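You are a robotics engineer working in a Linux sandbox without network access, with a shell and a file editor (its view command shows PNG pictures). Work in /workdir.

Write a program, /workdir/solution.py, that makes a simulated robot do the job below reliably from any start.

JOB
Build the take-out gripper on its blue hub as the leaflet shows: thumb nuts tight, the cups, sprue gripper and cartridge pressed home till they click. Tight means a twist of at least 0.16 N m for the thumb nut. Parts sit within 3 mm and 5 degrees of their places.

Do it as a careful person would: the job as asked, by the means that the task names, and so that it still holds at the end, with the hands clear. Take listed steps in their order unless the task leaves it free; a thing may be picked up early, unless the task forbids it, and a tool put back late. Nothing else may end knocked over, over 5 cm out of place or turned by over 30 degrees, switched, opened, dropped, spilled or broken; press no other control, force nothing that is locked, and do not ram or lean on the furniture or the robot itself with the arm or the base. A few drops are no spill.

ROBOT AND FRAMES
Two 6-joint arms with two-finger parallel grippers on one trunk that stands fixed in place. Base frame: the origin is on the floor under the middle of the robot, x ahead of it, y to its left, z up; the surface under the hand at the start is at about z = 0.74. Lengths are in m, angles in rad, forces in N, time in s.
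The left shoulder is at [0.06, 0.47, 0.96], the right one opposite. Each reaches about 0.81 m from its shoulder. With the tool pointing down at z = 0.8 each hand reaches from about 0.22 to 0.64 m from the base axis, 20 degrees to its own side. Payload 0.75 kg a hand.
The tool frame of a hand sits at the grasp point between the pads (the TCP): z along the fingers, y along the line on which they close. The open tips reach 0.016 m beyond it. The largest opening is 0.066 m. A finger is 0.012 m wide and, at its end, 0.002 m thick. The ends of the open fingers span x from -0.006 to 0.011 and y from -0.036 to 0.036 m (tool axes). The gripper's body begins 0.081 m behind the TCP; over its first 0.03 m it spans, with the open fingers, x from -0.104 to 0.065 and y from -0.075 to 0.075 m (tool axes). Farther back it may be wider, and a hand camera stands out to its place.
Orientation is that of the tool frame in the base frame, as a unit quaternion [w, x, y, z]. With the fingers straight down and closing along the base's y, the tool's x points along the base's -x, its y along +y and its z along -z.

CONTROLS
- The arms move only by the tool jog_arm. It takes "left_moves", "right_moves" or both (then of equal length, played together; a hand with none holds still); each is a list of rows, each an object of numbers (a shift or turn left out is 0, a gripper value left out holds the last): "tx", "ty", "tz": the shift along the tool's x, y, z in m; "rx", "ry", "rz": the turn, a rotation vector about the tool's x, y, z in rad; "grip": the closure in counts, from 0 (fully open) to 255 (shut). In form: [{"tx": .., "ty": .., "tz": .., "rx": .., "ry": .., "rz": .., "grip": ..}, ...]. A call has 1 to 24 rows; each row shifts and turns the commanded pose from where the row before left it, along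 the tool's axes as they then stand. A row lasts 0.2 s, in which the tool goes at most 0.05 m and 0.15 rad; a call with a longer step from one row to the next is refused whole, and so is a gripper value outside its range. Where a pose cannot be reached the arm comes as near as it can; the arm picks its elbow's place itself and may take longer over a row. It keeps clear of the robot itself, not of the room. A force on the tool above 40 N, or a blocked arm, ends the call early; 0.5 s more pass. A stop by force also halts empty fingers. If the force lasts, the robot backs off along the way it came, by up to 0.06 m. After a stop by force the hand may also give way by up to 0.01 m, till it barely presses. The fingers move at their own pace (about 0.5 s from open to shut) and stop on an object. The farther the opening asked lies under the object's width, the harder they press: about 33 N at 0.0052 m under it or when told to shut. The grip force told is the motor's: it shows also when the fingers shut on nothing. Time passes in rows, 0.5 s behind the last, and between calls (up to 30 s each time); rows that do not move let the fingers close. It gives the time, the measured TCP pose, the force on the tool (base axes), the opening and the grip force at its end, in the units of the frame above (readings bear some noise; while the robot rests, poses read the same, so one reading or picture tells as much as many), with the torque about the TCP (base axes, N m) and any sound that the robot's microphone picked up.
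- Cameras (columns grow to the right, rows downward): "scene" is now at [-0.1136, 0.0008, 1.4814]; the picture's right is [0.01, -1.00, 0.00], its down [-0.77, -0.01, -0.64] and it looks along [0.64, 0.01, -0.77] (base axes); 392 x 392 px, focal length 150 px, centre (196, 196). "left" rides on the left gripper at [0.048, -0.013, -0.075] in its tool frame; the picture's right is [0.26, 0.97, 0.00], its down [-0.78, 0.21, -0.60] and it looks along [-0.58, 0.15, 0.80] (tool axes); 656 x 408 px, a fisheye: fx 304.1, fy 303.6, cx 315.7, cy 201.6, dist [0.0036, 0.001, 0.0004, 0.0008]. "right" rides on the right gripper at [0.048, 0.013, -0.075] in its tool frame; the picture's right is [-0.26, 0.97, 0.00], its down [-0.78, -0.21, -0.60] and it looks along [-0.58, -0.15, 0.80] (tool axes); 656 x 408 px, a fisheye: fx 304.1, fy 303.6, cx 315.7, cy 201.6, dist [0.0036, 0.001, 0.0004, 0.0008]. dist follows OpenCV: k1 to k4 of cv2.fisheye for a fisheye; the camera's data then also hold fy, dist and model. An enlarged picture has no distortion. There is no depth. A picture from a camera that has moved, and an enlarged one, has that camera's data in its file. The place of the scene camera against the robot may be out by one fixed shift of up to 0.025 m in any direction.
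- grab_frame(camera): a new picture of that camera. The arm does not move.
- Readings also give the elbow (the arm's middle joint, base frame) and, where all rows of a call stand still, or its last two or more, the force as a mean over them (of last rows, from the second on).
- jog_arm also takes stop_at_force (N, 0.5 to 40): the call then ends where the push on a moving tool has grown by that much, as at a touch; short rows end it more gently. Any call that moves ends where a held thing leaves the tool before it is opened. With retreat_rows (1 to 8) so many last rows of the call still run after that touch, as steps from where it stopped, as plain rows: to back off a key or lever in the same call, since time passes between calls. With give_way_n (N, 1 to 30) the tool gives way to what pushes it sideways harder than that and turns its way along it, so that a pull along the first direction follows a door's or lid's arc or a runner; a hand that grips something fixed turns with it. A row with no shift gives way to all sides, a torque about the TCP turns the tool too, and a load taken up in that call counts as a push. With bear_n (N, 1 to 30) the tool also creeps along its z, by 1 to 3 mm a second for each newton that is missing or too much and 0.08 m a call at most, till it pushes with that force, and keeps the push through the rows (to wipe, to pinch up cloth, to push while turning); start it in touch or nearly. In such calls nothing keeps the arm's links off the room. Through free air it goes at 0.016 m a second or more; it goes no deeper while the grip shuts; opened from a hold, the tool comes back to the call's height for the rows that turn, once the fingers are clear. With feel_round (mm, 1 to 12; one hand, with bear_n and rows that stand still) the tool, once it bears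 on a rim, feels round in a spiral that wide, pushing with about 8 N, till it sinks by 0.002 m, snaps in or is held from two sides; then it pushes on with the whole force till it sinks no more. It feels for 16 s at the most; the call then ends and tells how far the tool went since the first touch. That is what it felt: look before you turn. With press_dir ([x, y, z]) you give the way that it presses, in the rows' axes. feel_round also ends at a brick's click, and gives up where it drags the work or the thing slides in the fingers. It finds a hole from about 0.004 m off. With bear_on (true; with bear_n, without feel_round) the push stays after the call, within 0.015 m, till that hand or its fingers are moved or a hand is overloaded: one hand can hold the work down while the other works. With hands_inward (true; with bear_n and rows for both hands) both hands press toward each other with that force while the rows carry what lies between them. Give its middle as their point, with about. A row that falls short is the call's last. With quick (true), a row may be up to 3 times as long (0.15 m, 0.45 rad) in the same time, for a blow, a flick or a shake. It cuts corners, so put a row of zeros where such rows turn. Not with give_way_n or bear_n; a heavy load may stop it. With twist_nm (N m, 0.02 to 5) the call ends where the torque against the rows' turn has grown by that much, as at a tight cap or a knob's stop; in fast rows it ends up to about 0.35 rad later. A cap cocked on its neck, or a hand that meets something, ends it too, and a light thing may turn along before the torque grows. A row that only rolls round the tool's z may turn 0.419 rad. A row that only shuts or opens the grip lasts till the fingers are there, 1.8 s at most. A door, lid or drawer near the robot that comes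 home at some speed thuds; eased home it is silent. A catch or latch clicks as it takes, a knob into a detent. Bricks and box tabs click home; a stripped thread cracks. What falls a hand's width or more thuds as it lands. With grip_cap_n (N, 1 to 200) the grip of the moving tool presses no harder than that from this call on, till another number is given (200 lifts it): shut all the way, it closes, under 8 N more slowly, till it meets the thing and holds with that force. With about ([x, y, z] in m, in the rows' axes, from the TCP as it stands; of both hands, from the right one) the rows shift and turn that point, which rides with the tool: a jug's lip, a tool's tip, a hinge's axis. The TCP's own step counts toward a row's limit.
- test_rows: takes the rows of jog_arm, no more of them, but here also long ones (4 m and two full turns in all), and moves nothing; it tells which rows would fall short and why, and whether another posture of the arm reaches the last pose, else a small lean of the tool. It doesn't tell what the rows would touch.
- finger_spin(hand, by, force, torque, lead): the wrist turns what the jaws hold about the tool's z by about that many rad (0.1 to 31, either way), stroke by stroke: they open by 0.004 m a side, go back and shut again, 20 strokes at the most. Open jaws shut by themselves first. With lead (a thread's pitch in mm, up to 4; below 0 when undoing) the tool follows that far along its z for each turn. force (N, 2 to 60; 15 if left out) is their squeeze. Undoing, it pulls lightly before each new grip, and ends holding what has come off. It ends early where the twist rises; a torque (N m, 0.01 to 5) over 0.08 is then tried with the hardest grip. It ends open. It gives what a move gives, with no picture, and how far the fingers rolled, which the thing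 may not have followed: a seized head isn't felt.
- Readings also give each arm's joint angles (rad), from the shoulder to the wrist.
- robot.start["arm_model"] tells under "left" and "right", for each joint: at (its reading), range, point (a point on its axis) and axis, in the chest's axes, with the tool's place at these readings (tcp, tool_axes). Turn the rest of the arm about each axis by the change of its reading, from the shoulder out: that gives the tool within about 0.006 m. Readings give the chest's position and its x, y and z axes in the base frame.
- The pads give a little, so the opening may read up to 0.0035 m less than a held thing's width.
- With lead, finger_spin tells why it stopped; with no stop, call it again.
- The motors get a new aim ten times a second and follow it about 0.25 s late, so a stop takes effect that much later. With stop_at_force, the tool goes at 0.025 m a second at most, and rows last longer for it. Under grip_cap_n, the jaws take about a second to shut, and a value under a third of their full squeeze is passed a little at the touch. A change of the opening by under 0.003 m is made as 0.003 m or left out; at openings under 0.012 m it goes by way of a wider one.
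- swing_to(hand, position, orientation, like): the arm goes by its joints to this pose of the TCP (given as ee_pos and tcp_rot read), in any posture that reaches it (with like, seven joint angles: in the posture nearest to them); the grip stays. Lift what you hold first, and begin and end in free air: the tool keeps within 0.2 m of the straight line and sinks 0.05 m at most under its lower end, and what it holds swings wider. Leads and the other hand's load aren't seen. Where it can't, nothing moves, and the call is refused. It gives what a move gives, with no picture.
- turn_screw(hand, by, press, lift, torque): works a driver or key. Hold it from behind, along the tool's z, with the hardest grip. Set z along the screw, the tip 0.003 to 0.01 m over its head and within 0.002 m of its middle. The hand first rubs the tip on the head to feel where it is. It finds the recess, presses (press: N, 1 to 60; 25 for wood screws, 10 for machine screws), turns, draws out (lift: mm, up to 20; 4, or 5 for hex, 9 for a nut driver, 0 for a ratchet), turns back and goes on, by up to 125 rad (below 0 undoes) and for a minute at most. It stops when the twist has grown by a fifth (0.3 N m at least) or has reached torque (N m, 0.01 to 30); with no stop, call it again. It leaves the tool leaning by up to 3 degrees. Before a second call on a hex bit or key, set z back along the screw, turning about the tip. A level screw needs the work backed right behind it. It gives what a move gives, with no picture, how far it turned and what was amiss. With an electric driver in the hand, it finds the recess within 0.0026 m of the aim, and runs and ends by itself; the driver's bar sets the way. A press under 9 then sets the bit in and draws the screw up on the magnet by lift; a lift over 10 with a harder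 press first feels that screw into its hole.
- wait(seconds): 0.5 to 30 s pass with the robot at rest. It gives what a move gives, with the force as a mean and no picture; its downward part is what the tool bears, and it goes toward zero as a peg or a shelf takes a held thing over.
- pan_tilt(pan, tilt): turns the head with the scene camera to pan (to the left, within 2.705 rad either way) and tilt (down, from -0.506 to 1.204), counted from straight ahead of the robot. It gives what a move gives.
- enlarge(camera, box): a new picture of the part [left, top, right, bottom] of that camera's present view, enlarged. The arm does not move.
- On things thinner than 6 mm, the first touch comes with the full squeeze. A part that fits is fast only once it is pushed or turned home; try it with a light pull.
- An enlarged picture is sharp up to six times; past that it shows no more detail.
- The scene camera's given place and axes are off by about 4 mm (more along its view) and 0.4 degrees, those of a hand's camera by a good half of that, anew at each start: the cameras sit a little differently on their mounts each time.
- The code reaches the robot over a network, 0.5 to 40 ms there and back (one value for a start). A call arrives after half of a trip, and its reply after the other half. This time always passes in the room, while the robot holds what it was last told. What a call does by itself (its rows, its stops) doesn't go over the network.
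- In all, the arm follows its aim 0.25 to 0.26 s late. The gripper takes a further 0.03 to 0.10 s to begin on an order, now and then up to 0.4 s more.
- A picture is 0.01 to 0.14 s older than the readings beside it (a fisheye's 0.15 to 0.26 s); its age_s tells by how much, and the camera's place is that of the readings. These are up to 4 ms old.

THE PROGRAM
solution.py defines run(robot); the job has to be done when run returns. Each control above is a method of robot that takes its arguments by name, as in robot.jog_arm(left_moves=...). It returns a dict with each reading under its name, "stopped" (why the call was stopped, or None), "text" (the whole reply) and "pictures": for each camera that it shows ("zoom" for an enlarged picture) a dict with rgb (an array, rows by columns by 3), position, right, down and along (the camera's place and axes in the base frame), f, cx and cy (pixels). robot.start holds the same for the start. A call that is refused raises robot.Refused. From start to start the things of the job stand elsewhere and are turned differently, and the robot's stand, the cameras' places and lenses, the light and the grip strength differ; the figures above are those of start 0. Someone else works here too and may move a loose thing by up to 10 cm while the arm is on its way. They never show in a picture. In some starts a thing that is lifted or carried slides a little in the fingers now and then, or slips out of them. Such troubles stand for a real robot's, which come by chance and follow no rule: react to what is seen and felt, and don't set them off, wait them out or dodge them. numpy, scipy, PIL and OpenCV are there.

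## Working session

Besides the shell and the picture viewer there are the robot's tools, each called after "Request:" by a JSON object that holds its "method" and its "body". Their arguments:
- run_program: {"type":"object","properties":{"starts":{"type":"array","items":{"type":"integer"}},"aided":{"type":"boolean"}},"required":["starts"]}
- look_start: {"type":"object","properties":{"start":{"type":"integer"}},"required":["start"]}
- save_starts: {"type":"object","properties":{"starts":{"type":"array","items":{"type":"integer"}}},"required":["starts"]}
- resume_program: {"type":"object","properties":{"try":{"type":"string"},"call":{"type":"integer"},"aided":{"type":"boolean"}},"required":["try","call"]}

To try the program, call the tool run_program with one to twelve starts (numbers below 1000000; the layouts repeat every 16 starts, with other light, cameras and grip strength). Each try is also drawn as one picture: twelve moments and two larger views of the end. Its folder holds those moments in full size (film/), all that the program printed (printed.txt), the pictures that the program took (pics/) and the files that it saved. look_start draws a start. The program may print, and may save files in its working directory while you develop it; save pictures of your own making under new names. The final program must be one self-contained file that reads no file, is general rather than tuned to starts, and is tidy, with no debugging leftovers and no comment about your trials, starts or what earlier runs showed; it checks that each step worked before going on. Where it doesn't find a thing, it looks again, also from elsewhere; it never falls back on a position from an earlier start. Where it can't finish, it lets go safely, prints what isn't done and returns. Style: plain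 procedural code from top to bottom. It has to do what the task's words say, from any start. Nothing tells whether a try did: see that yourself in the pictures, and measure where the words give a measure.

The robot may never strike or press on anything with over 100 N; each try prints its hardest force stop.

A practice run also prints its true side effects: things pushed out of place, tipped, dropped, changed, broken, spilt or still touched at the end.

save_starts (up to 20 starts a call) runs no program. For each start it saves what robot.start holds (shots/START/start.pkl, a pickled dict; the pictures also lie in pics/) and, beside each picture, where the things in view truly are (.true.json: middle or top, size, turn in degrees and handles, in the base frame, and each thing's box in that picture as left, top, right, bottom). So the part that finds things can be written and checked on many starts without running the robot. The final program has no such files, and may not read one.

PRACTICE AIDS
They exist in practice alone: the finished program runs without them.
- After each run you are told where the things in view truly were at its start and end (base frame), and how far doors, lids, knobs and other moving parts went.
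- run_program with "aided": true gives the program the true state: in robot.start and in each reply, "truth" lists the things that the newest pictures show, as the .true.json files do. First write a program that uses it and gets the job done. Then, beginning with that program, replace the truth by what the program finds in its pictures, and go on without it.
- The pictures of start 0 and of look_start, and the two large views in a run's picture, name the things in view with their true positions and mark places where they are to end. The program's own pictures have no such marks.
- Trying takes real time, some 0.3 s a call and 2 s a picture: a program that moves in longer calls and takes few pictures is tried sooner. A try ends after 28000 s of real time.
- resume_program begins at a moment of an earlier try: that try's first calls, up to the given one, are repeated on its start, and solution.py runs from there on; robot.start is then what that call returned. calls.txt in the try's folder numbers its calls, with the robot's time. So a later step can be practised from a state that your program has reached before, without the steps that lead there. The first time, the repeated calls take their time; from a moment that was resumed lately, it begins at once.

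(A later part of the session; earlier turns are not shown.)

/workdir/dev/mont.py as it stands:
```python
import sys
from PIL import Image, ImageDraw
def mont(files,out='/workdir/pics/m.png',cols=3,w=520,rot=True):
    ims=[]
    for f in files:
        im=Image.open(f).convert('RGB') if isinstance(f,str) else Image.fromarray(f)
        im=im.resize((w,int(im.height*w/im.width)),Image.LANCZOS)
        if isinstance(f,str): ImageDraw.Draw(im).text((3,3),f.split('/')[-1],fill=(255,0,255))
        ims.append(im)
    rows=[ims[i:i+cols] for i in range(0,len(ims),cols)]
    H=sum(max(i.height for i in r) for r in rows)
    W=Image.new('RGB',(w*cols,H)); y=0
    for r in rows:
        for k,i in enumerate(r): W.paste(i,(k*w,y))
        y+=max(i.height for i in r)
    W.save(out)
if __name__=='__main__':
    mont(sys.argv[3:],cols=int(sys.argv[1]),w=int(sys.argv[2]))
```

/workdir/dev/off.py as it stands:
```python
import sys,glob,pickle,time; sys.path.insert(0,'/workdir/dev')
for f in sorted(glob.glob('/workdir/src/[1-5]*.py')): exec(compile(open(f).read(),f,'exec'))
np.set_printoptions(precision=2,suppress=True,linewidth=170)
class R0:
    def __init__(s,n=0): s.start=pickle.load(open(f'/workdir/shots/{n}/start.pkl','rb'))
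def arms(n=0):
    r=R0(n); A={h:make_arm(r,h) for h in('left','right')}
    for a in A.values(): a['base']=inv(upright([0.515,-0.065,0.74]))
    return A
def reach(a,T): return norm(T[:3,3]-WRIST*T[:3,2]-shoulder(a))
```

```bash
cd /workdir && grep -n "" runs/034_start75/dbg.txt | sed -n '1,60p' | cut -c1-220; ls runs/034_start75 | head -30
```

```text
1:  [12] find hub 0.95 [531.77 -63.42   3.95  -0.01  -0.02   0.25]
2:  found leaflet 0.97 [173.71  26.74   0.     0.     0.    -4.83]
3:  found peg board 0.78 [ -10.13 -160.87    0.      0.      0.      5.57]
4:  found parts block 0.83 [-172.74 -177.04    0.      0.      0.      1.85]
5:  found cup rail 0.99 [ -5.03 155.85   0.     0.     0.     5.78]
6:  found cup rail 0.97 [100.43  83.31   0.     0.     0.     0.58]
7:  found thumb nut 1.00 [-65.39 162.51   0.     0.     0.    -0.  ]
8:  found thumb nut 0.99 [-177.64  142.41    0.      0.      0.     -0.  ]
9:  found suction cup 1.00 [  18.86 -126.05   10.      0.      0.     -0.  ]
10:  found suction cup 0.99 [ -38.74 -195.92   10.      0.      0.     -0.  ]
11:  found suction cup 0.98 [ -44.97 -132.16   10.      0.      0.     -0.  ]
12:  found suction cup 0.98 [  25.08 -189.82   10.      0.      0.     -0.  ]
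13:  found sprue gripper 0.90 [-174.21 -142.79   18.      0.      0.      1.03]
14:  found vacuum cartridge 1.00 [-171.95 -210.86   18.      0.      0.      0.  ]
15:  [19] survey 15
16:       glide [ 3.44  2.6  -5.02 -1.39  3.68 -4.04] -> [-0.01  0.2  -0.16 -3.46  2.16 -0.84] bias [0. 0. 0. 0. 0. 0.]
17:  [24] fingers 1.00 [ 0.52 -0.41  5.63  0.09 -0.09  0.21] cast [-0.02  0.02  0.  ]
18:       glide [ 2.72  5.23 -4.81 -1.87 -3.46  0.81] -> [-2.35 -1.19 -0.01 -1.69 -5.18  0.2 ] bias [-0.    0.04 -0.03 -0.69  0.    0.  ]
19:  [28] hub 0.86 [-7.76 14.98  1.2   3.79 -0.06 -1.78]
20:       glide [ -7.29   7.93 -14.8    6.07   7.6   -5.87] -> [ 2.64  2.   -2.37  1.08  4.37  1.35] bias [ 0.   -0.2  -0.04  0.    0.43 -0.17]
21:  [32] hub 0.93 [-0.91 -0.2   2.2  -0.76  0.41  0.17]
22:       glide [ 3.19  2.38 -7.79 -1.5   7.57  7.98] -> [-1.88 -0.42  0.51 -1.89 -2.07  0.15] bias [-0.47  0.2  -0.51 -1.03  1.31  0.04]
23:  [36] hub 0.95 [-0.46  0.1  -0.64 -0.19  0.22 -0.08]
24:       glide [-0.86  5.28 -6.41 -1.82  4.72  3.73] -> [ 0.53 -0.82 -0.77  3.73  5.01  1.4 ] bias [ 0.53  0.12 -0.41 -1.41  0.89  0.07]
25:  [40] hub 0.92 [ 0.4   0.28  0.24 -0.03  0.05  0.05]
26:left map [ 29.99  17.58   0.82  31.39  -3.82  11.33  76.82  -9.11 -14.87  -3.51  -2.36   0.24]
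27:       glide [ 5.11  2.8  -3.38 -1.28  1.53  8.34] -> [ 0.68 -0.37  1.41 -4.42  2.24  0.37] bias [-0.85 -0.05 -0.56 -0.66  1.9   0.35]
28:       glide [ 3.88 -0.42 -1.39  0.55  6.15  2.12] -> [-0.89  0.33  1.16  2.88  1.75  1.24] bias [0. 0. 0. 0. 0. 0.]
29:  [49] fingers 0.83 [-1.91  0.88 -1.91  0.05  0.32  0.94] cast [ 0.01 -0.01  0.  ]
30:       glide [-1.43  0.06 -2.36  1.33  2.74 -0.25] -> [ 0.57  0.85 -4.53  1.78  5.44 -1.53] bias [0.   0.07 0.23 0.58 0.35 0.  ]
31:  [53] hub 0.90 [-12.39  -4.88  -4.22   2.83   0.1   -0.63]
32:       glide [-2.38 -1.38 -0.05  0.38  4.9   1.75] -> [ 0.8  -3.22 -0.03  0.63 -4.3  -0.9 ] bias [ 0.11  0.07 -0.68  0.93  1.44  0.25]
33:  [57] hub 0.93 [ 0.08  0.85  0.2  -0.54  0.13  0.03]
34:       glide [ 0.17 -6.1   9.51  0.15 -6.08  1.33] -> [-0.65 -2.97  6.5   0.81 -7.51 -1.51] bias [ 0.27 -0.58  0.    0.    0.    0.07]
35:  [61] hub 0.96 [ 3.31  0.07 -0.1   0.15 -0.05  0.05]
36:       glide [ 5.59 -1.66 -4.24  0.54  3.16  7.65] -> [-0.17  0.18 -5.92 -0.04  0.99  0.77] bias [-0.18 -1.17 -0.68  1.06  0.58 -0.24]
37:  [65] hub 0.88 [ 0.25  0.12  1.79 -1.29 -0.06  0.27]
38:       glide [-1.58 -2.84  2.93  2.08 -4.18 -0.89] -> [ 0.94 -2.46  6.96  0.28 -9.14 -2.87] bias [ 0.27 -1.14  1.3   1.05 -1.5   0.  ]
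39:  [69] hub 0.97 [-0.07  4.06  0.51 -0.41 -0.08  0.17]
40:       glide [ -9.32   1.54  -0.23   9.99  -1.83 -10.29] -> [-1.71  1.77 -0.26  2.21  0.79 -4.69] bias [ 0.46  0.   -1.86  1.1  -3.1  -0.57]
41:  [73] hub 0.98 [ 1.69  3.56  0.58 -0.37 -0.14  0.28]
42:       glide [-4.41 -4.57  4.62  4.24 -4.69 -6.35] -> [-0.17 -0.18 -0.06 -0.85 -1.56  2.5 ] bias [ 0.12 -1.63  2.69  1.55 -2.94 -1.51]
43:  [77] hub 0.97 [-0.42  4.21 -0.2   0.24 -0.09  0.1 ]
44:       glide [ 1.08 -2.64 -5.08  0.95  0.75  4.62] -> [ 1.04  0.98  4.22 -2.99  3.94  8.12] bias [-0.21 -1.66 -1.86  1.38  0.78 -0.08]
45:  [81] hub 0.91 [-0.34  0.1  -1.28 -0.06  0.04 -0.06]
46:right map [ -0.54   8.01  13.53  11.95  27.42 -21.79 -53.41 -19.71  20.68  -0.33   8.93   0.33]
47:       glide [ 4.72 -8.74  7.35  3.36 -1.12  5.33] -> [ 2.63  6.01 -5.81 -3.33  1.32  4.37] bias [-0.   -1.47  2.68  0.78 -3.25  1.52]
48:CHECKPOINT 0 85 106.3 real 183 cpu 25
49:  [92] survey 15
50:plan cup rail [(3.4, False), (2.5, False), (2.3, False)] left m7.9 y44 t0>0 h-44>-50 start [-0.01  0.16] goal [-0.13  0.11  0.  ]
51:       glide [  0.71  -0.49 -12.09   0.73   0.28   1.94] -> [-0.87 -0.96 -0.07  1.5   0.89 -0.17] bias [-0.71  0.   -0.28  0.22 -1.04  0.42]
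52:  [98] locate cup rail 0.91 [-0.04  0.04 -1.6   0.    0.   -0.04] lean 0
53:       glide [-0.12  1.28 -3.31  3.53 -0.92  0.01] -> [-0.46  3.42 -5.37 -1.54  4.7   0.26] bias [ 0.63 -0.12 -0.29  0.51 -1.04  0.1 ]
54:  [102] locate cup rail 0.91 [-0.28  0.24 -0.46  0.    0.   -0.05] lean 0
55:       glide [-0.06 -0.67  6.41  0.65 -8.46  1.28] -> [ 0.06 -2.69  3.94  1.78 -4.42  5.39] bias [ 0.63 -0.19  0.    0.21 -0.09  0.39]
56:closed 0.0133 32.5 [ 0.08 -0.27  0.56] [ 4.38 -3.67 -0.19]
57:       glide [ 0.16  2.2  -8.4  -0.22  6.55 -0.03] -> [ 0.3   5.18 -2.74 -1.39  6.08  0.19] bias [ 0.63  0.56 -1.37 -1.55  2.34  0.1 ]
58:lifted 0.0133 32.8 [-5.59  4.48 -0.86]
59:     free 0.92 [-0.41  0.23  0.24  0.1   0.3  -0.17]
60:  [110] grip cup rail 0.92 [-0.41  0.23  0.24  0.1   0.3  -0.17]
calls.txt
ck_0.pkl
ck_1.pkl
ck_2.pkl
ck_3.pkl
d0012_find.jpg
d0019_survey.jpg
d0024_fingers.jpg
d0028_hub.jpg
d0032_hub.jpg
d0036_hub.jpg
d0040_hub.jpg
d0049_fingers.jpg
d0053_hub.jpg
d0057_hub.jpg
d0061_hub.jpg
d0065_hub.jpg
d0069_hub.jpg
d0073_hub.jpg
d0077_hub.jpg
d0081_hub.jpg
d0092_survey.jpg
d0098_locate.jpg
d0102_locate.jpg
d0110_grip.jpg
d0114_grip.jpg
d0132_survey.jpg
d0138_locate.jpg
d0142_locate.jpg
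d0150_grip.jpg
```

View /workdir/runs/034_start75/d0049_fingers.jpg

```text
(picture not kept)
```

```bash
cd /workdir && grep -H "fingers [01]\." runs/03[1-4]*/dbg.txt runs/026*/dbg.txt runs/025*/dbg.txt | sed 's/runs\///; s/\/dbg.txt//' | awk '{print}' | sort -k4,4n | head -40; cat src/30_vision*
```

```text
031_start59:  [49] fingers 0.54 [ 5.87 -0.56  6.18 -0.1   0.02  0.01] cast [-0.03  0.07  0.  ]
034_start74:  [49] fingers 0.57 [ 2.8  -0.22  2.19  0.14 -0.08 -0.07] cast [-0.01 -0.02  0.  ]
034_start75:  [49] fingers 0.83 [-1.91  0.88 -1.91  0.05  0.32  0.94] cast [ 0.01 -0.01  0.  ]
031_start59:  [53] fingers 0.85 [ 4.35 -0.31 -2.54 -0.14  0.03 -0.01] cast [-0.03  0.07  0.  ]
032_start69:  [49] fingers 0.89 [ 0.92 -0.14  0.06 -0.15  0.15 -0.17] cast [-0.04  0.01  0.  ]
033_start69:  [49] fingers 0.89 [ 0.92 -0.14  0.06 -0.15  0.15 -0.17] cast [-0.04  0.01  0.  ]
031_start53:  [49] fingers 0.90 [ 1.25  1.23  2.15 -0.26 -0.29 -0.02] cast [-0.03  0.    0.  ]
031_start54:  [53] fingers 0.90 [ 0.89  2.94  0.16 -0.04 -0.09 -0.08] cast [-0.07  0.05  0.  ]
026_start11:  [37] fingers 0.91 [ 1.25  1.1   1.85 -0.02  0.09 -0.03] cast [-0.05  0.03  0.  ]
026_start5:  [37] fingers 0.91 [-1.45  1.65  1.11 -0.27  0.19 -0.15] cast [-0.01  0.04  0.  ]
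034_start78:  [53] fingers 0.91 [-0.24 -2.35  1.72 -0.06  0.07  0.03] cast [-0.01  0.01  0.  ]
026_start14:  [33] fingers 0.92 [ 2.82  0.65 -0.21 -0.35  0.    0.13] cast [-0.03  0.04  0.  ]
026_start6:  [33] fingers 0.92 [-1.81 -0.35  4.27 -0.13  0.24 -0.17] cast [ 0.03 -0.01  0.  ]
032_start61:  [49] fingers 0.92 [-0.71  1.82  0.95 -0.37 -0.19 -0.01] cast [-0.04  0.05  0.  ]
033_start61:  [49] fingers 0.92 [-0.71  1.82  0.95 -0.37 -0.19 -0.01] cast [-0.04  0.05  0.  ]
034_start77:  [53] fingers 0.92 [ 2.03  1.24 -1.41 -0.12  0.04 -0.25] cast [-0.    0.01  0.  ]
026_start14:  [20] fingers 0.93 [-2.59 -0.13 -2.65  0.12  0.07 -0.01] cast [-0.06  0.06  0.  ]
031_start46:  [24] fingers 0.93 [ 1.15  1.14 -0.66  0.03  0.12  0.14] cast [ 0.02 -0.03  0.  ]
031_start58:  [53] fingers 0.93 [ 2.15  0.17 -1.49  0.17 -0.18  0.25] cast [0.02 0.01 0.  ]
032_start70:  [53] fingers 0.93 [-3.79 -0.37 -0.74  0.01  0.05 -0.2 ] cast [-0.03  0.    0.  ]
033_start70:  [53] fingers 0.93 [-3.79 -0.37 -0.74  0.01  0.05 -0.21] cast [-0.03  0.    0.  ]
025_start1:  [33] fingers 0.94 [ 0.73 -2.12  2.36  0.32 -0.17 -0.05] cast [0.   0.02 0.  ]
026_start10:  [37] fingers 0.94 [ 2.97  1.14 -4.39 -0.25  0.3  -0.08] cast [ 0.   -0.03  0.  ]
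026_start13:  [37] fingers 0.94 [ 2.55 -1.15 -0.3  -0.23  0.05 -0.3 ] cast [-0.04  0.    0.  ]
032_start62:  [24] fingers 0.94 [ 1.08  1.64  0.96  0.05  0.35 -0.05] cast [-0.03  0.02  0.  ]
032_start62:  [49] fingers 0.94 [-1.43 -0.6   5.26  0.    0.27 -0.  ] cast [-0.06  0.05  0.  ]
033_start62:  [24] fingers 0.94 [ 1.08  1.64  0.96  0.05  0.35 -0.05] cast [-0.03  0.02  0.  ]
033_start62:  [49] fingers 0.94 [-1.43 -0.6   5.26  0.    0.27 -0.  ] cast [-0.06  0.05  0.  ]
025_start2:  [20] fingers 0.95 [-1.42  1.58 -0.51 -0.09 -0.07  0.21] cast [-0.03  0.09  0.  ]
025_start3:  [20] fingers 0.95 [-2.29 -0.7   1.15  0.    0.09  0.27] cast [0.   0.02 0.  ]
026_start7:  [37] fingers 0.95 [ 0.11 -2.6  -0.8  -0.1   0.22 -0.3 ] cast [-0.02  0.02  0.  ]
031_start49:  [53] fingers 0.95 [-1.89  1.1   3.39 -0.06  0.15 -0.18] cast [-0.02  0.02  0.  ]
033_start65:  [49] fingers 0.95 [-0.62 -0.6   1.07 -0.21  0.07 -0.22] cast [-0.04  0.06  0.  ]
034_start81:  [49] fingers 0.95 [ 0.78 -0.69  1.01  0.01  0.22 -0.1 ] cast [ 0.04 -0.    0.  ]
026_start12:  [24] fingers 0.96 [-0.41 -1.03  2.09  0.05  0.07  0.24] cast [-0.02  0.02  0.  ]
026_start8:  [24] fingers 0.96 [ 3.68 -2.15 -6.63  0.12  0.15  0.11] cast [ 0.03 -0.02  0.  ]
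032_start63:  [53] fingers 0.96 [-2.17 -0.6   1.38  0.12 -0.05 -0.23] cast [ 0.02 -0.02  0.  ]
032_start65:  [49] fingers 0.96 [-0.62 -0.6   1.07 -0.22  0.08 -0.22] cast [-0.04  0.06  0.  ]
032_start66:  [24] fingers 0.96 [-0.84  0.02 -1.39  0.07  0.16 -0.  ] cast [0.   0.01 0.  ]
032_start71:  [49] fingers 0.96 [ 2.16 -2.74 -1.25  0.08  0.05 -0.18] cast [ 0.02 -0.    0.  ]

# ---------------------------------------------------------------- fitting shapes to pictures

def make_view(picture, camera, cast=(0, 0, 0)):
    """A pinhole picture with its camera's pose and its colours as log(r/g), log(b/g), log(light)."""
    rgb = np.asarray(picture["rgb"], np.float32)
    logs = np.log(cv2.GaussianBlur(rgb, (0, 0), 0.7) + 8)
    light = logs @ np.float32([0.35, 0.45, 0.2])
    colours = np.dstack([logs[..., 0] - logs[..., 1], logs[..., 2] - logs[..., 1], light - np.percentile(light, 85)])
    return {"rgb": rgb, "colours": (colours - cast).astype(np.float32), "T": camera, "f": picture["f"],
            "centre": np.array([picture["cx"], picture["cy"]])}


def colour_cast(picture):
    """How far a camera's colours are off, going by the bare bench, which is most of what is bright."""
    colours = make_view(picture, None)["colours"]
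    return (np.median(colours[colours[..., 2] > -0.5], axis=0) - COLOURS[GROUND]) * [1, 1, 0]


def project(view, points):
    local = apply(inv(view["T"]), points)
    return view["centre"] + view["f"] * local[..., :2] / np.maximum(local[..., 2:], 1e-4)


def rays(view, pixels):
    flat = (np.asarray(pixels, float) - view["centre"]) / view["f"]
    ways = np.concatenate([flat, np.ones_like(flat[..., :1])], -1) @ view["T"][:3, :3].T
    return ways / np.linalg.norm(ways, axis=-1, keepdims=True)


def trace(eye, ways, things):
    """Distance to, and stuff of, the first solid on each ray; things is a list of (shape, pose)."""
    far = np.full(len(ways), np.inf)
    stuff = np.zeros(len(ways), int)
    for shape, T in things:
        start, local = apply(inv(T), eye), ways @ T[:3, :3]
        for solid in shape:
            to_middle = solid["middle"] - start
            near = np.nonzero(to_middle @ to_middle - np.maximum(local @ to_middle, 0) ** 2 < solid["radius"] ** 2)[0]
            if len(near) == 0:
                continue
            slope = local[near] @ solid["planes"][:, :3].T
            cross = -(solid["planes"][:, :3] @ start + solid["planes"][:, 3]) / np.where(slope == 0, 1e-12, slope)
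            enter = np.where(slope < 0, cross, 0).max(1)
            leave = np.where(slope >= 0, cross, np.inf).min(1)
            hit = (enter < leave) & (enter < far[near])
            far[near[hit]] = enter[hit]
            stuff[near[hit]] = solid["stuff"]
    return far, stuff


def outline(shape, eye, spacing):
    """Points and directions along the edges and silhouettes of a shape, in its own frame."""
    points, tangents = [], []
    for solid in shape:
        if not solid["sharp"]:
            continue
        lines = list(solid["lines"])
        if solid["cone"]:
            x, y, r0, z0, r1, z1 = solid["cone"]
            for r, z in ((r0, z0), (r1, z1)):
                a = np.linspace(0, 2 * np.pi, max(8, int(2 * np.pi * r / spacing)), endpoint=False)
                points.append(np.c_[x + r * np.cos(a), y + r * np.sin(a), np.full(len(a), z)])
                tangents.append(np.c_[-np.sin(a), np.cos(a), np.zeros(len(a))])
            ratio = (r0 + (r1 - r0) * (eye[2] - z0) / (z1 - z0)) / max(np.hypot(eye[0] - x, eye[1] - y), 1e-6)
            if abs(ratio) < 1:
                for a in np.arctan2(eye[1] - y, eye[0] - x) + np.array([-1, 1]) * np.arccos(ratio):
                    lines.append([np.array([x + r * np.cos(a), y + r * np.sin(a), z]) for r, z in ((r0, z0), (r1, z1))])
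        for a, b in lines:
            count = int(norm(b - a) / spacing + 0.5)
            if count:
                points.append(a + np.outer((np.arange(count) + 0.5) / count, b - a))
                tangents.append(np.tile((b - a) / norm(b - a), (count, 1)))
    return np.concatenate(points), np.concatenate(tangents)


def visible_edges(view, things, others, gap):
    """Edge points of the things that should show in the view, with the stuff on their two sides."""
    eye = view["T"][:3, 3]
    points, tangents = [], []
    for shape, T in things:
        local_eye = apply(inv(T), eye)
        p, t = outline(shape, local_eye, gap * norm(local_eye) / view["f"])
        points.append(apply(T, p))
        tangents.append(t @ T[:3, :3].T)
    points, tangents = np.concatenate(points), np.concatenate(tangents)
    pixels = project(view, points)
    along = project(view, points + 0.1 * MM * tangents) - pixels
    distance = np.linalg.norm(points - eye, axis=1)
    length = np.linalg.norm(along, axis=1)
    keep = np.all((pixels > 4) & (pixels < np.array(view["rgb"].shape[1::-1]) - 5), axis=1)
    keep &= ((points - eye) @ view["T"][:3, 2] > 0.01) & (length > 0.02 * MM * view["f"] / distance)
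    points, pixels, distance = points[keep], pixels[keep], distance[keep]
    normals = along[keep][:, ::-1] * [1, -1] / length[keep, None]
    aside = normals * np.maximum(1.0, 0.3 * MM * view["f"] / distance)[:, None]
    across = np.concatenate([pixels + step * aside for step in (-1, 0, 1, -2.2, 2.2)])
    far, stuff = (values.reshape(5, -1) for values in trace(eye, rays(view, across), things + others))
    slack = 0.6 * MM + 1.5 * distance / view["f"]
    keep = (far[1] > distance - slack) & (np.maximum(far[0], far[2]) > distance - slack)
    keep &= (CONTRAST[stuff[0], stuff[2]] > 1.0) & (stuff[3] == stuff[0]) & (stuff[4] == stuff[2])
    return {"points": points[keep], "pixels": pixels[keep], "normals": normals[keep],
            "first": stuff[0, keep], "second": stuff[2, keep]}


def sample(image, pixels):
    shape = pixels.shape[:-1]
    grid = np.ascontiguousarray(pixels.reshape(shape[0], -1, 2), np.float32)
    return cv2.remap(image, grid, None, cv2.INTER_LINEAR, borderMode=cv2.BORDER_REPLICATE).reshape(shape + (3,))


def blend(colours, edges):
    """How far each colour has gone from the stuff on an edge's first side (0) to that on its second (1)."""
    first = COLOURS[edges["first"]]
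    change = COLOURS[edges["second"]] - first
    weights = change / COLOUR_SPREAD ** 2
    weights /= np.sum(weights * change, 1, keepdims=True)
    return np.clip(np.einsum("nkc,nc->nk", colours, weights) - np.sum(first * weights, 1, keepdims=True), 0, 1)


def best_shift(view, edges, reach):
    """The shift of the picture, within reach pixels, that puts the most edge points on fitting edges."""
    stride = max(2.0, reach / 18)
    pick = slice(None, None, len(edges["pixels"]) // 250 + 1)
    edges = {key: value[pick] for key, value in edges.items()}
    steps = np.arange(-int(reach / stride), int(reach / stride) + 1) * stride
    shifts = np.stack(np.meshgrid(steps, steps), -1).reshape(-1, 2)
    soft = cv2.GaussianBlur(view["colours"], (0, 0), stride / 3)
    at = edges["pixels"][:, None] + shifts
    aside = edges["normals"][:, None] * stride
    score = (blend(sample(soft, at + aside), edges) - blend(sample(soft, at - aside), edges)).mean(0)
    return shifts[np.argmax(score * (1 - 0.15 * np.sum(shifts ** 2, 1) / reach ** 2))]


def find_edges(view, edges, reach):
    """For each edge point: how far along its normal the picture's edge lies, and how clear that is."""
    steps = np.arange(-reach - 4, reach + 5.0)
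    at = edges["pixels"][:, None] + steps[:, None] * edges["normals"][:, None]
    level = blend(sample(view["colours"], at), edges)
    rise = (level[:, 6:-2] + level[:, 5:-3] - level[:, 3:-5] - level[:, 2:-6]) / 2
    best = np.argmax(np.minimum(rise, 0.6 + 0.2 * rise) * np.exp(-0.5 * (steps[4:-4] / (reach + 1)) ** 2), 1)
    rows = np.arange(len(best))
    strip = sample(view["rgb"], at)[rows[:, None], best[:, None] + np.arange(1, 8)]
    across = strip[:, 5:].mean(1) - strip[:, :2].mean(1)
    slope = np.maximum(np.einsum("nkc,nc->nk", np.diff(strip, axis=1), across), 0) ** 2 + 1e-9
    return steps[4:-4][best] + slope @ np.arange(-2.5, 3) / slope.sum(1), rise[rows, best]


def edge_jacobian(view, edges, T):
    """How a small step of the pose T, in its own frame, moves the edge points along their normals."""
    local = apply(inv(view["T"]), edges["points"])
    n = edges["normals"]
    gradient = np.c_[n, -np.sum(n * local[:, :2], 1) / local[:, 2]] * view["f"] / local[:, 2:]
    gradient = gradient @ view["T"][:3, :3].T @ T[:3, :3]
    return np.c_[gradient, np.cross(apply(inv(T), edges["points"]), gradient)]


def fit(view, pieces, guess, spread, others=(), reach=0.0):
    """The pose of a rigid group of pieces (shape, pose in the group) that fits the picture's edges.

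    spread is the uncertainty of the guess along and about its own axes, reach the distance searched round it.
    Returns the pose, the share of the edge points that were found, and the covariance of the pose."""
    T, others = guess.copy(), list(others)
    prior = np.diag(1 / np.asarray(spread, float) ** 2)
    information, share = prior, 0.0
    scale = view["f"] / norm(T[:3, 3] - view["T"][:3, 3])
    wide = int(np.clip(2.0 * MM * scale, 4, 16))
    for number, window in enumerate(([0] if reach else []) + [wide, wide, wide // 2 + 1, 3, 2]):
        edges = visible_edges(view, [(shape, T @ place) for shape, place in pieces], others, np.clip(MM * scale, 2.5, 6))
        if len(edges["pixels"]) < 12:
            return guess, 0.0, np.linalg.inv(prior)
        if window == 0:
            offsets = edges["normals"] @ best_shift(view, edges, max(reach * scale, 4))
            clear, noise = np.ones(len(offsets)), [100.0]
        else:
            offsets, clear = find_edges(view, edges, window)
            noise = np.geomspace(max(window / 2, 0.7), max(window / 8, 0.7), 6)
        J = edge_jacobian(view, edges, T)
        drift = pose_step(inv(guess) @ T)
        step = np.zeros(6)
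        for width in noise:
            weights = np.clip(3 * clear - 0.3, 0, 1) / (1 + ((offsets - J @ step) / width) ** 2) ** 2
            weights *= min(1, 60 / len(weights)) / (0.5 if window else 3.0) ** 2
            information = J.T @ (weights[:, None] * J) + prior
            step = np.linalg.solve(information, J.T @ (weights * offsets) - prior @ drift)
        T = T @ step_pose(step)
        share = float(np.mean((clear > 0.15) & (np.abs(offsets - J @ step) < max(1.2, 0.25 * MM * scale))))
    return T, share, np.linalg.inv(information)
```

```bash
cd /workdir && cat dev/rp.py dev/rec.py && cat src/45_scene* && ls runs | wc -l && ls runs/034_start75/v00*.pkl | head -5; ls runs/*/d*_fingers.jpg | wc -l
```

```text
# offline replay of a run's pictures
exec(open('/workdir/dev/off.py').read())
from PIL import Image
import re,os
def log(*a): pass
def mmdeg(T): return np.round(pose_step(T)*[1000,1000,1000,57.3,57.3,57.3],2)
_L={}
def LOG(run):
    if run not in _L: _L[run]=pickle.load(open(f'/workdir/runs/{run}/log.pkl','rb'))
    return _L[run]
_Z={}
def zfile(run,call):
    if run not in _Z:
        fs=sorted(glob.glob(f'/workdir/runs/{run}/pics/*_zoom.png'),key=lambda f:int(os.path.basename(f).split('_')[0]))
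        _Z[run]=dict(zip([i+1 for i,e in enumerate(LOG(run)) if e[0]=='enlarge'],fs))
    return _Z[run].get(call)
def zoom(run,call):
    z=dict(LOG(run)[call-1][2]['pictures']['zoom']); z['rgb']=np.array(Image.open(zfile(run,call)).convert('RGB')); return z
def view_of(run,call):
    z=zoom(run,call); v=make_view(z,z['T'],z['cast']); v.update(tool=z['T']@inv(z['mount']),width=z['width'],held=z['held'],mount=z['mount']); return v
def ck(run,k):
    head,A,things=pickle.load(open(f'/workdir/runs/{run}/ck_{k}.pkl','rb'))
    for t in things: t['shape']=SHAPES[t['name']]
    return head,A,things
def has(run,call): return zfile(run,call) is not None
def lines(run,pat,step=None):
    t=open(f'/workdir/runs/{run}/dbg.txt').read()
    if step is not None:
        if 'CHECKPOINT %d '%step not in t: return []
        t=t.split('CHECKPOINT %d '%step)[1].split('CHECKPOINT')[0]
    return [(int(m.group(1)),l) for l in t.split('\n') for m in [re.match(r'\s*\[(\d+)\] '+pat,l)] if m]
def draw(view,things,others=(),text=''):
    im=(255*(view['rgb']/255)**0.7).astype(np.uint8).copy()
    e=visible_edges(view,list(things),list(others),4)
    if len(e['pixels']):
        o,c=find_edges(view,e,3)
        for p,a,b in zip(e['pixels'],o,c):
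            cv2.circle(im,tuple(int(v) for v in np.round(p*8)),8,(0,255,0) if abs(a)<1.5 and b>0.15 else (255,0,255),-1,cv2.LINE_AA,3)
    cv2.putText(im,text[:40],(4,22),0,0.7,(255,255,0),2)
    return im
from mont import mont
RUNS=[os.path.basename(d) for d in sorted(glob.glob('/workdir/runs/02[56]_start*'))]

import pickle,time,traceback
np.set_printoptions(precision=2,suppress=True,linewidth=170)
LOG=[]; NOTES=[]; T0=time.time(); LAST={}
class Rec:
    def __init__(s,robot): s._r=robot; s.start=robot.start; s.Refused=robot.Refused
    def __getattr__(s,n):
        def f(**k):
            try: r=getattr(s._r,n)(**k)
            except s.Refused as e: log('   REFUSED',n,e); raise
            LOG.append((n,k,{a:(b if a!='pictures' else {c:{x:y for x,y in p.items() if x!='rgb'} for c,p in b.items()}) for a,b in r.items()}))
            if r['stopped']: log('   [%d] %s stopped: %s'%(len(LOG),n,r['stopped']))
            if r.get('heard'): log('   [%d] heard %s'%(len(LOG),r['heard']))
            return r
        return f
_look=look
def look(arm,*a,**k):
    v=_look(arm,*a,**k); LOG[-1][2]['pictures']['zoom'].update(T=v['T'],mount=arm['mount'].copy(),width=arm['width'],call=len(LOG),cast=arm['cast'],held=arm['held'] and (arm['held']['name'],held_pose(arm))); return v
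def dump(): pickle.dump(LOG,open('log.pkl','wb'))
def mmdeg(T): return np.round(pose_step(T)*[1000,1000,1000,57.3,57.3,57.3],2)
def debug(view,things,others,text):
    log('  [%d] %s'%(len(LOG),text))
    im=(255*(view['rgb']/255)**0.7).astype(np.uint8)
    e=visible_edges(view,list(things),list(others),4)
    if len(e['pixels']):
        o,c=find_edges(view,e,3)
        for p,a,b in zip(e['pixels'],o,c):
            cv2.circle(im,tuple(int(v) for v in np.round(p*8)),8,(0,255,0) if abs(a)<1.5 and b>0.15 else (255,0,255),-1,cv2.LINE_AA,3)
    cv2.putText(im,'%d '%len(LOG)+text[:32],(4,22),0,0.8,(255,255,0),2)
    cv2.imwrite('d%04d_%s.jpg'%(len(LOG),text.split()[0]),im[...,::-1])
    if text.startswith('survey'): pickle.dump({k:(x.astype(np.uint8) if k=='rgb' else x) for k,x in view.items() if k not in('colours','paints')},open('v%04d.pkl'%len(LOG),'wb'))
import builtins
def log(*a):
    with open('dbg.txt','a') as f: builtins.print(*a,file=f)
def print(*a): log('SAY [%d]'%len(LOG),*a); builtins.print('[%d]'%len(LOG),*a)
def checkpoint(k,head,A,things):
    st=({k:v for k,v in head.items() if k!='robot'},{h:{k:v for k,v in a.items() if k not in('robot',)} for h,a in A.items()},things)
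    pickle.dump(st,open('ck_%s.pkl'%k,'wb')); log('CHECKPOINT',k,len(LOG),LOG and LOG[-1][2].get('clock'),'real %.0f cpu %.0f'%(time.time()-T0,time.process_time())); dump()
def tilt_(T): return (180-lean_of(T)/DEG)*np.sign(-T[2,0]+1e-9)
def sh(p): 
    if p['merit']<-0.5: return 'none'
    a,b=p['start']@p['hold'],p['goal']@p['hold']
    return '%s m%.1f y%.0f t%.0f>%.0f h%.0f>%.0f start %s goal %s'%(p['arm']['hand'],p['merit']*1000,tips_of(p['hold'])[1]*1000,tilt_(a),tilt_(b),heading_of(a)/DEG,heading_of(b)/DEG,p['start'][:2,3],p['goal'][:3,3])
_run=run
def run(robot):
    try: _run(Rec(robot)); log('END',len(LOG),'real %.0f cpu %.0f'%(time.time()-T0,time.process_time()))
    except Exception as e: log(traceback.format_exc()); builtins.print('CRASH',repr(e))
    finally: dump()


# ---------------------------------------------------------------- searching the bench

BENCH = np.array([(x, y, TABLE) for x in (0.21, 0.84) for y in (-0.47, 0.40)])    # where the hands can work, base frame
TILE = 65


def bench_picture(robot):
    """One sharp picture of the bench from the head, pieced together from enlarged ones."""
    whole = robot.grab_frame(camera="scene")["pictures"]["scene"]
    pixels = project(make_view(whole, camera_pose(whole)), BENCH)
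    low, high = pixels.min(0).astype(int), pixels.max(0).astype(int)
    zoom = whole["rgb"].shape[1] / TILE
    centre = (np.array([whole["cx"], whole["cy"]]) - low) * zoom
    size = tuple(int(v) for v in (high - low) * zoom)
    rgb = np.zeros(size[::-1] + (3,), np.uint8)
    lefts, tops = (np.linspace(a - 1, b + 1 - TILE, (b - a) // (TILE - 2) + 1).astype(int).tolist() for a, b in zip(low, high))
    for left in lefts:
        for top in tops:
            tile = robot.enlarge(camera="scene", box=[left, top, left + TILE, top + TILE])["pictures"]["zoom"]
            shift = np.c_[np.eye(2), centre - [tile["cx"], tile["cy"]]]
            cv2.warpAffine(np.asarray(tile["rgb"], np.uint8), shift, size, rgb, borderMode=cv2.BORDER_TRANSPARENT)
    return dict(whole, rgb=rgb, f=tile["f"], cx=centre[0], cy=centre[1])


def nearest_paint(colours):
    return np.argmin([np.sum(((colours - paint) / COLOUR_SPREAD) ** 2, -1) for paint in COLOURS[:WOOD + 1]], axis=0)


def paints_near(view):
    """For each pixel, one bit for each of the plain colours that shows at it or next to it."""
    if "paints" not in view:
        paint = nearest_paint(view["colours"])
        groove = cv2.morphologyEx(view["colours"][..., 2], cv2.MORPH_BLACKHAT, np.ones((9, 9))) > 0.25
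        paint[groove & (paint == ALU)] = BLACK                    # a rail's slot is only grey where the light falls in
        bits = sum(cv2.dilate((paint == k).astype(np.uint16), np.ones((3, 3))) << k for k in range(WOOD + 1))
        view["paints"] = np.pad(bits, 1)
    return view["paints"]


def agreement(view, edges, shifts):
    """For each shift of the edge points: the share of them that have the right colours on both sides."""
    paints = paints_near(view)
    pixels = project(view, edges["points"] + shifts[:, None])
    bit, right = 1 << nearest_paint(COLOURS), True
    for side, own, other in ((-2.5, edges["first"], edges["second"]), (2.5, edges["second"], edges["first"])):
        at = np.clip(pixels + side * edges["normals"] + 1.5, 0, np.array(paints.shape[::-1]) - 1).astype(int)
        allowed = np.where(np.isin(own, (GROUND, ALU)), ~bit[other], bit[own])     # bare metal mirrors anything
        right = right & (paints[at[..., 1], at[..., 0]] & allowed > 0)
    return right.mean(1)


def in_sight(view, shape, T, others):
    edges, unhidden = (visible_edges(view, [(shape, T)], around, 3) for around in (others, []))
    return len(edges["points"]) >= max(10, 0.35 * len(unhidden["points"]))


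def likeness(view, shape, T, others):
    """How much of what should show of the shape at that pose does show; nothing if most of it is hidden."""
    if not in_sight(view, shape, T, others):
        return 0.0
    return agreement(view, visible_edges(view, [(shape, T)], others, 3), np.zeros((1, 3)))[0]


def candidates(view, shape, rests, places, count):
    """The poses, out of the rests shifted to the places, at which the shape fits the view best."""
    middle, rated = places.mean(0), []
    for rest in rests:
        holder = [(PARTS_BLOCK, shifted(rest, middle - UP * 0.018))] if rest[2, 3] > 0.015 and rest[2, 2] > 0.9 else []
        edges = visible_edges(view, [(shape, shifted(rest, middle))], holder, 3)
        shifts = places - middle
        for size, keep in ((10, 1500), (120, 60)) if len(edges["points"]) else ():
            pick = np.linspace(0, len(edges["points"]) - 1, size).astype(int)
            scores = agreement(view, {key: value[pick] for key, value in edges.items()}, shifts)
            best = np.argsort(-scores)[:keep]
            shifts = shifts[best]
        rated += [(score, shifted(rest, middle + shift)) for score, shift in zip(scores[best], shifts) if score > 0.35]
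    chosen = []
    for _, T in sorted(rated, key=lambda pair: -pair[0]):
        if len(chosen) < count and all(norm(T[:3, 3] - other[:3, 3]) > 0.012 for other in chosen):
            chosen.append(T)
    return chosen


def grid(corners, step):
    low, high = corners.min(0), corners.max(0)
    return np.array([(x, y, low[2]) for x in np.arange(low[0], high[0], step) for y in np.arange(low[1], high[1], step)])


def all_round(rest, step, span=360, first=0):
    return [upright((0, 0, 0), yaw) @ rest for yaw in np.arange(first, first + span, step) * DEG]


def any_way_round(name, rest, step):
    """A part's rest in all its different turns on the table; a long part needs finer steps."""
    return [rest] if name in ROUND and abs(rest[2, 2]) > 0.95 else all_round(rest, step / 3 if name == "cup rail" else step)
136
runs/034_start75/v0019.pkl
runs/034_start75/v0092.pkl
177
```

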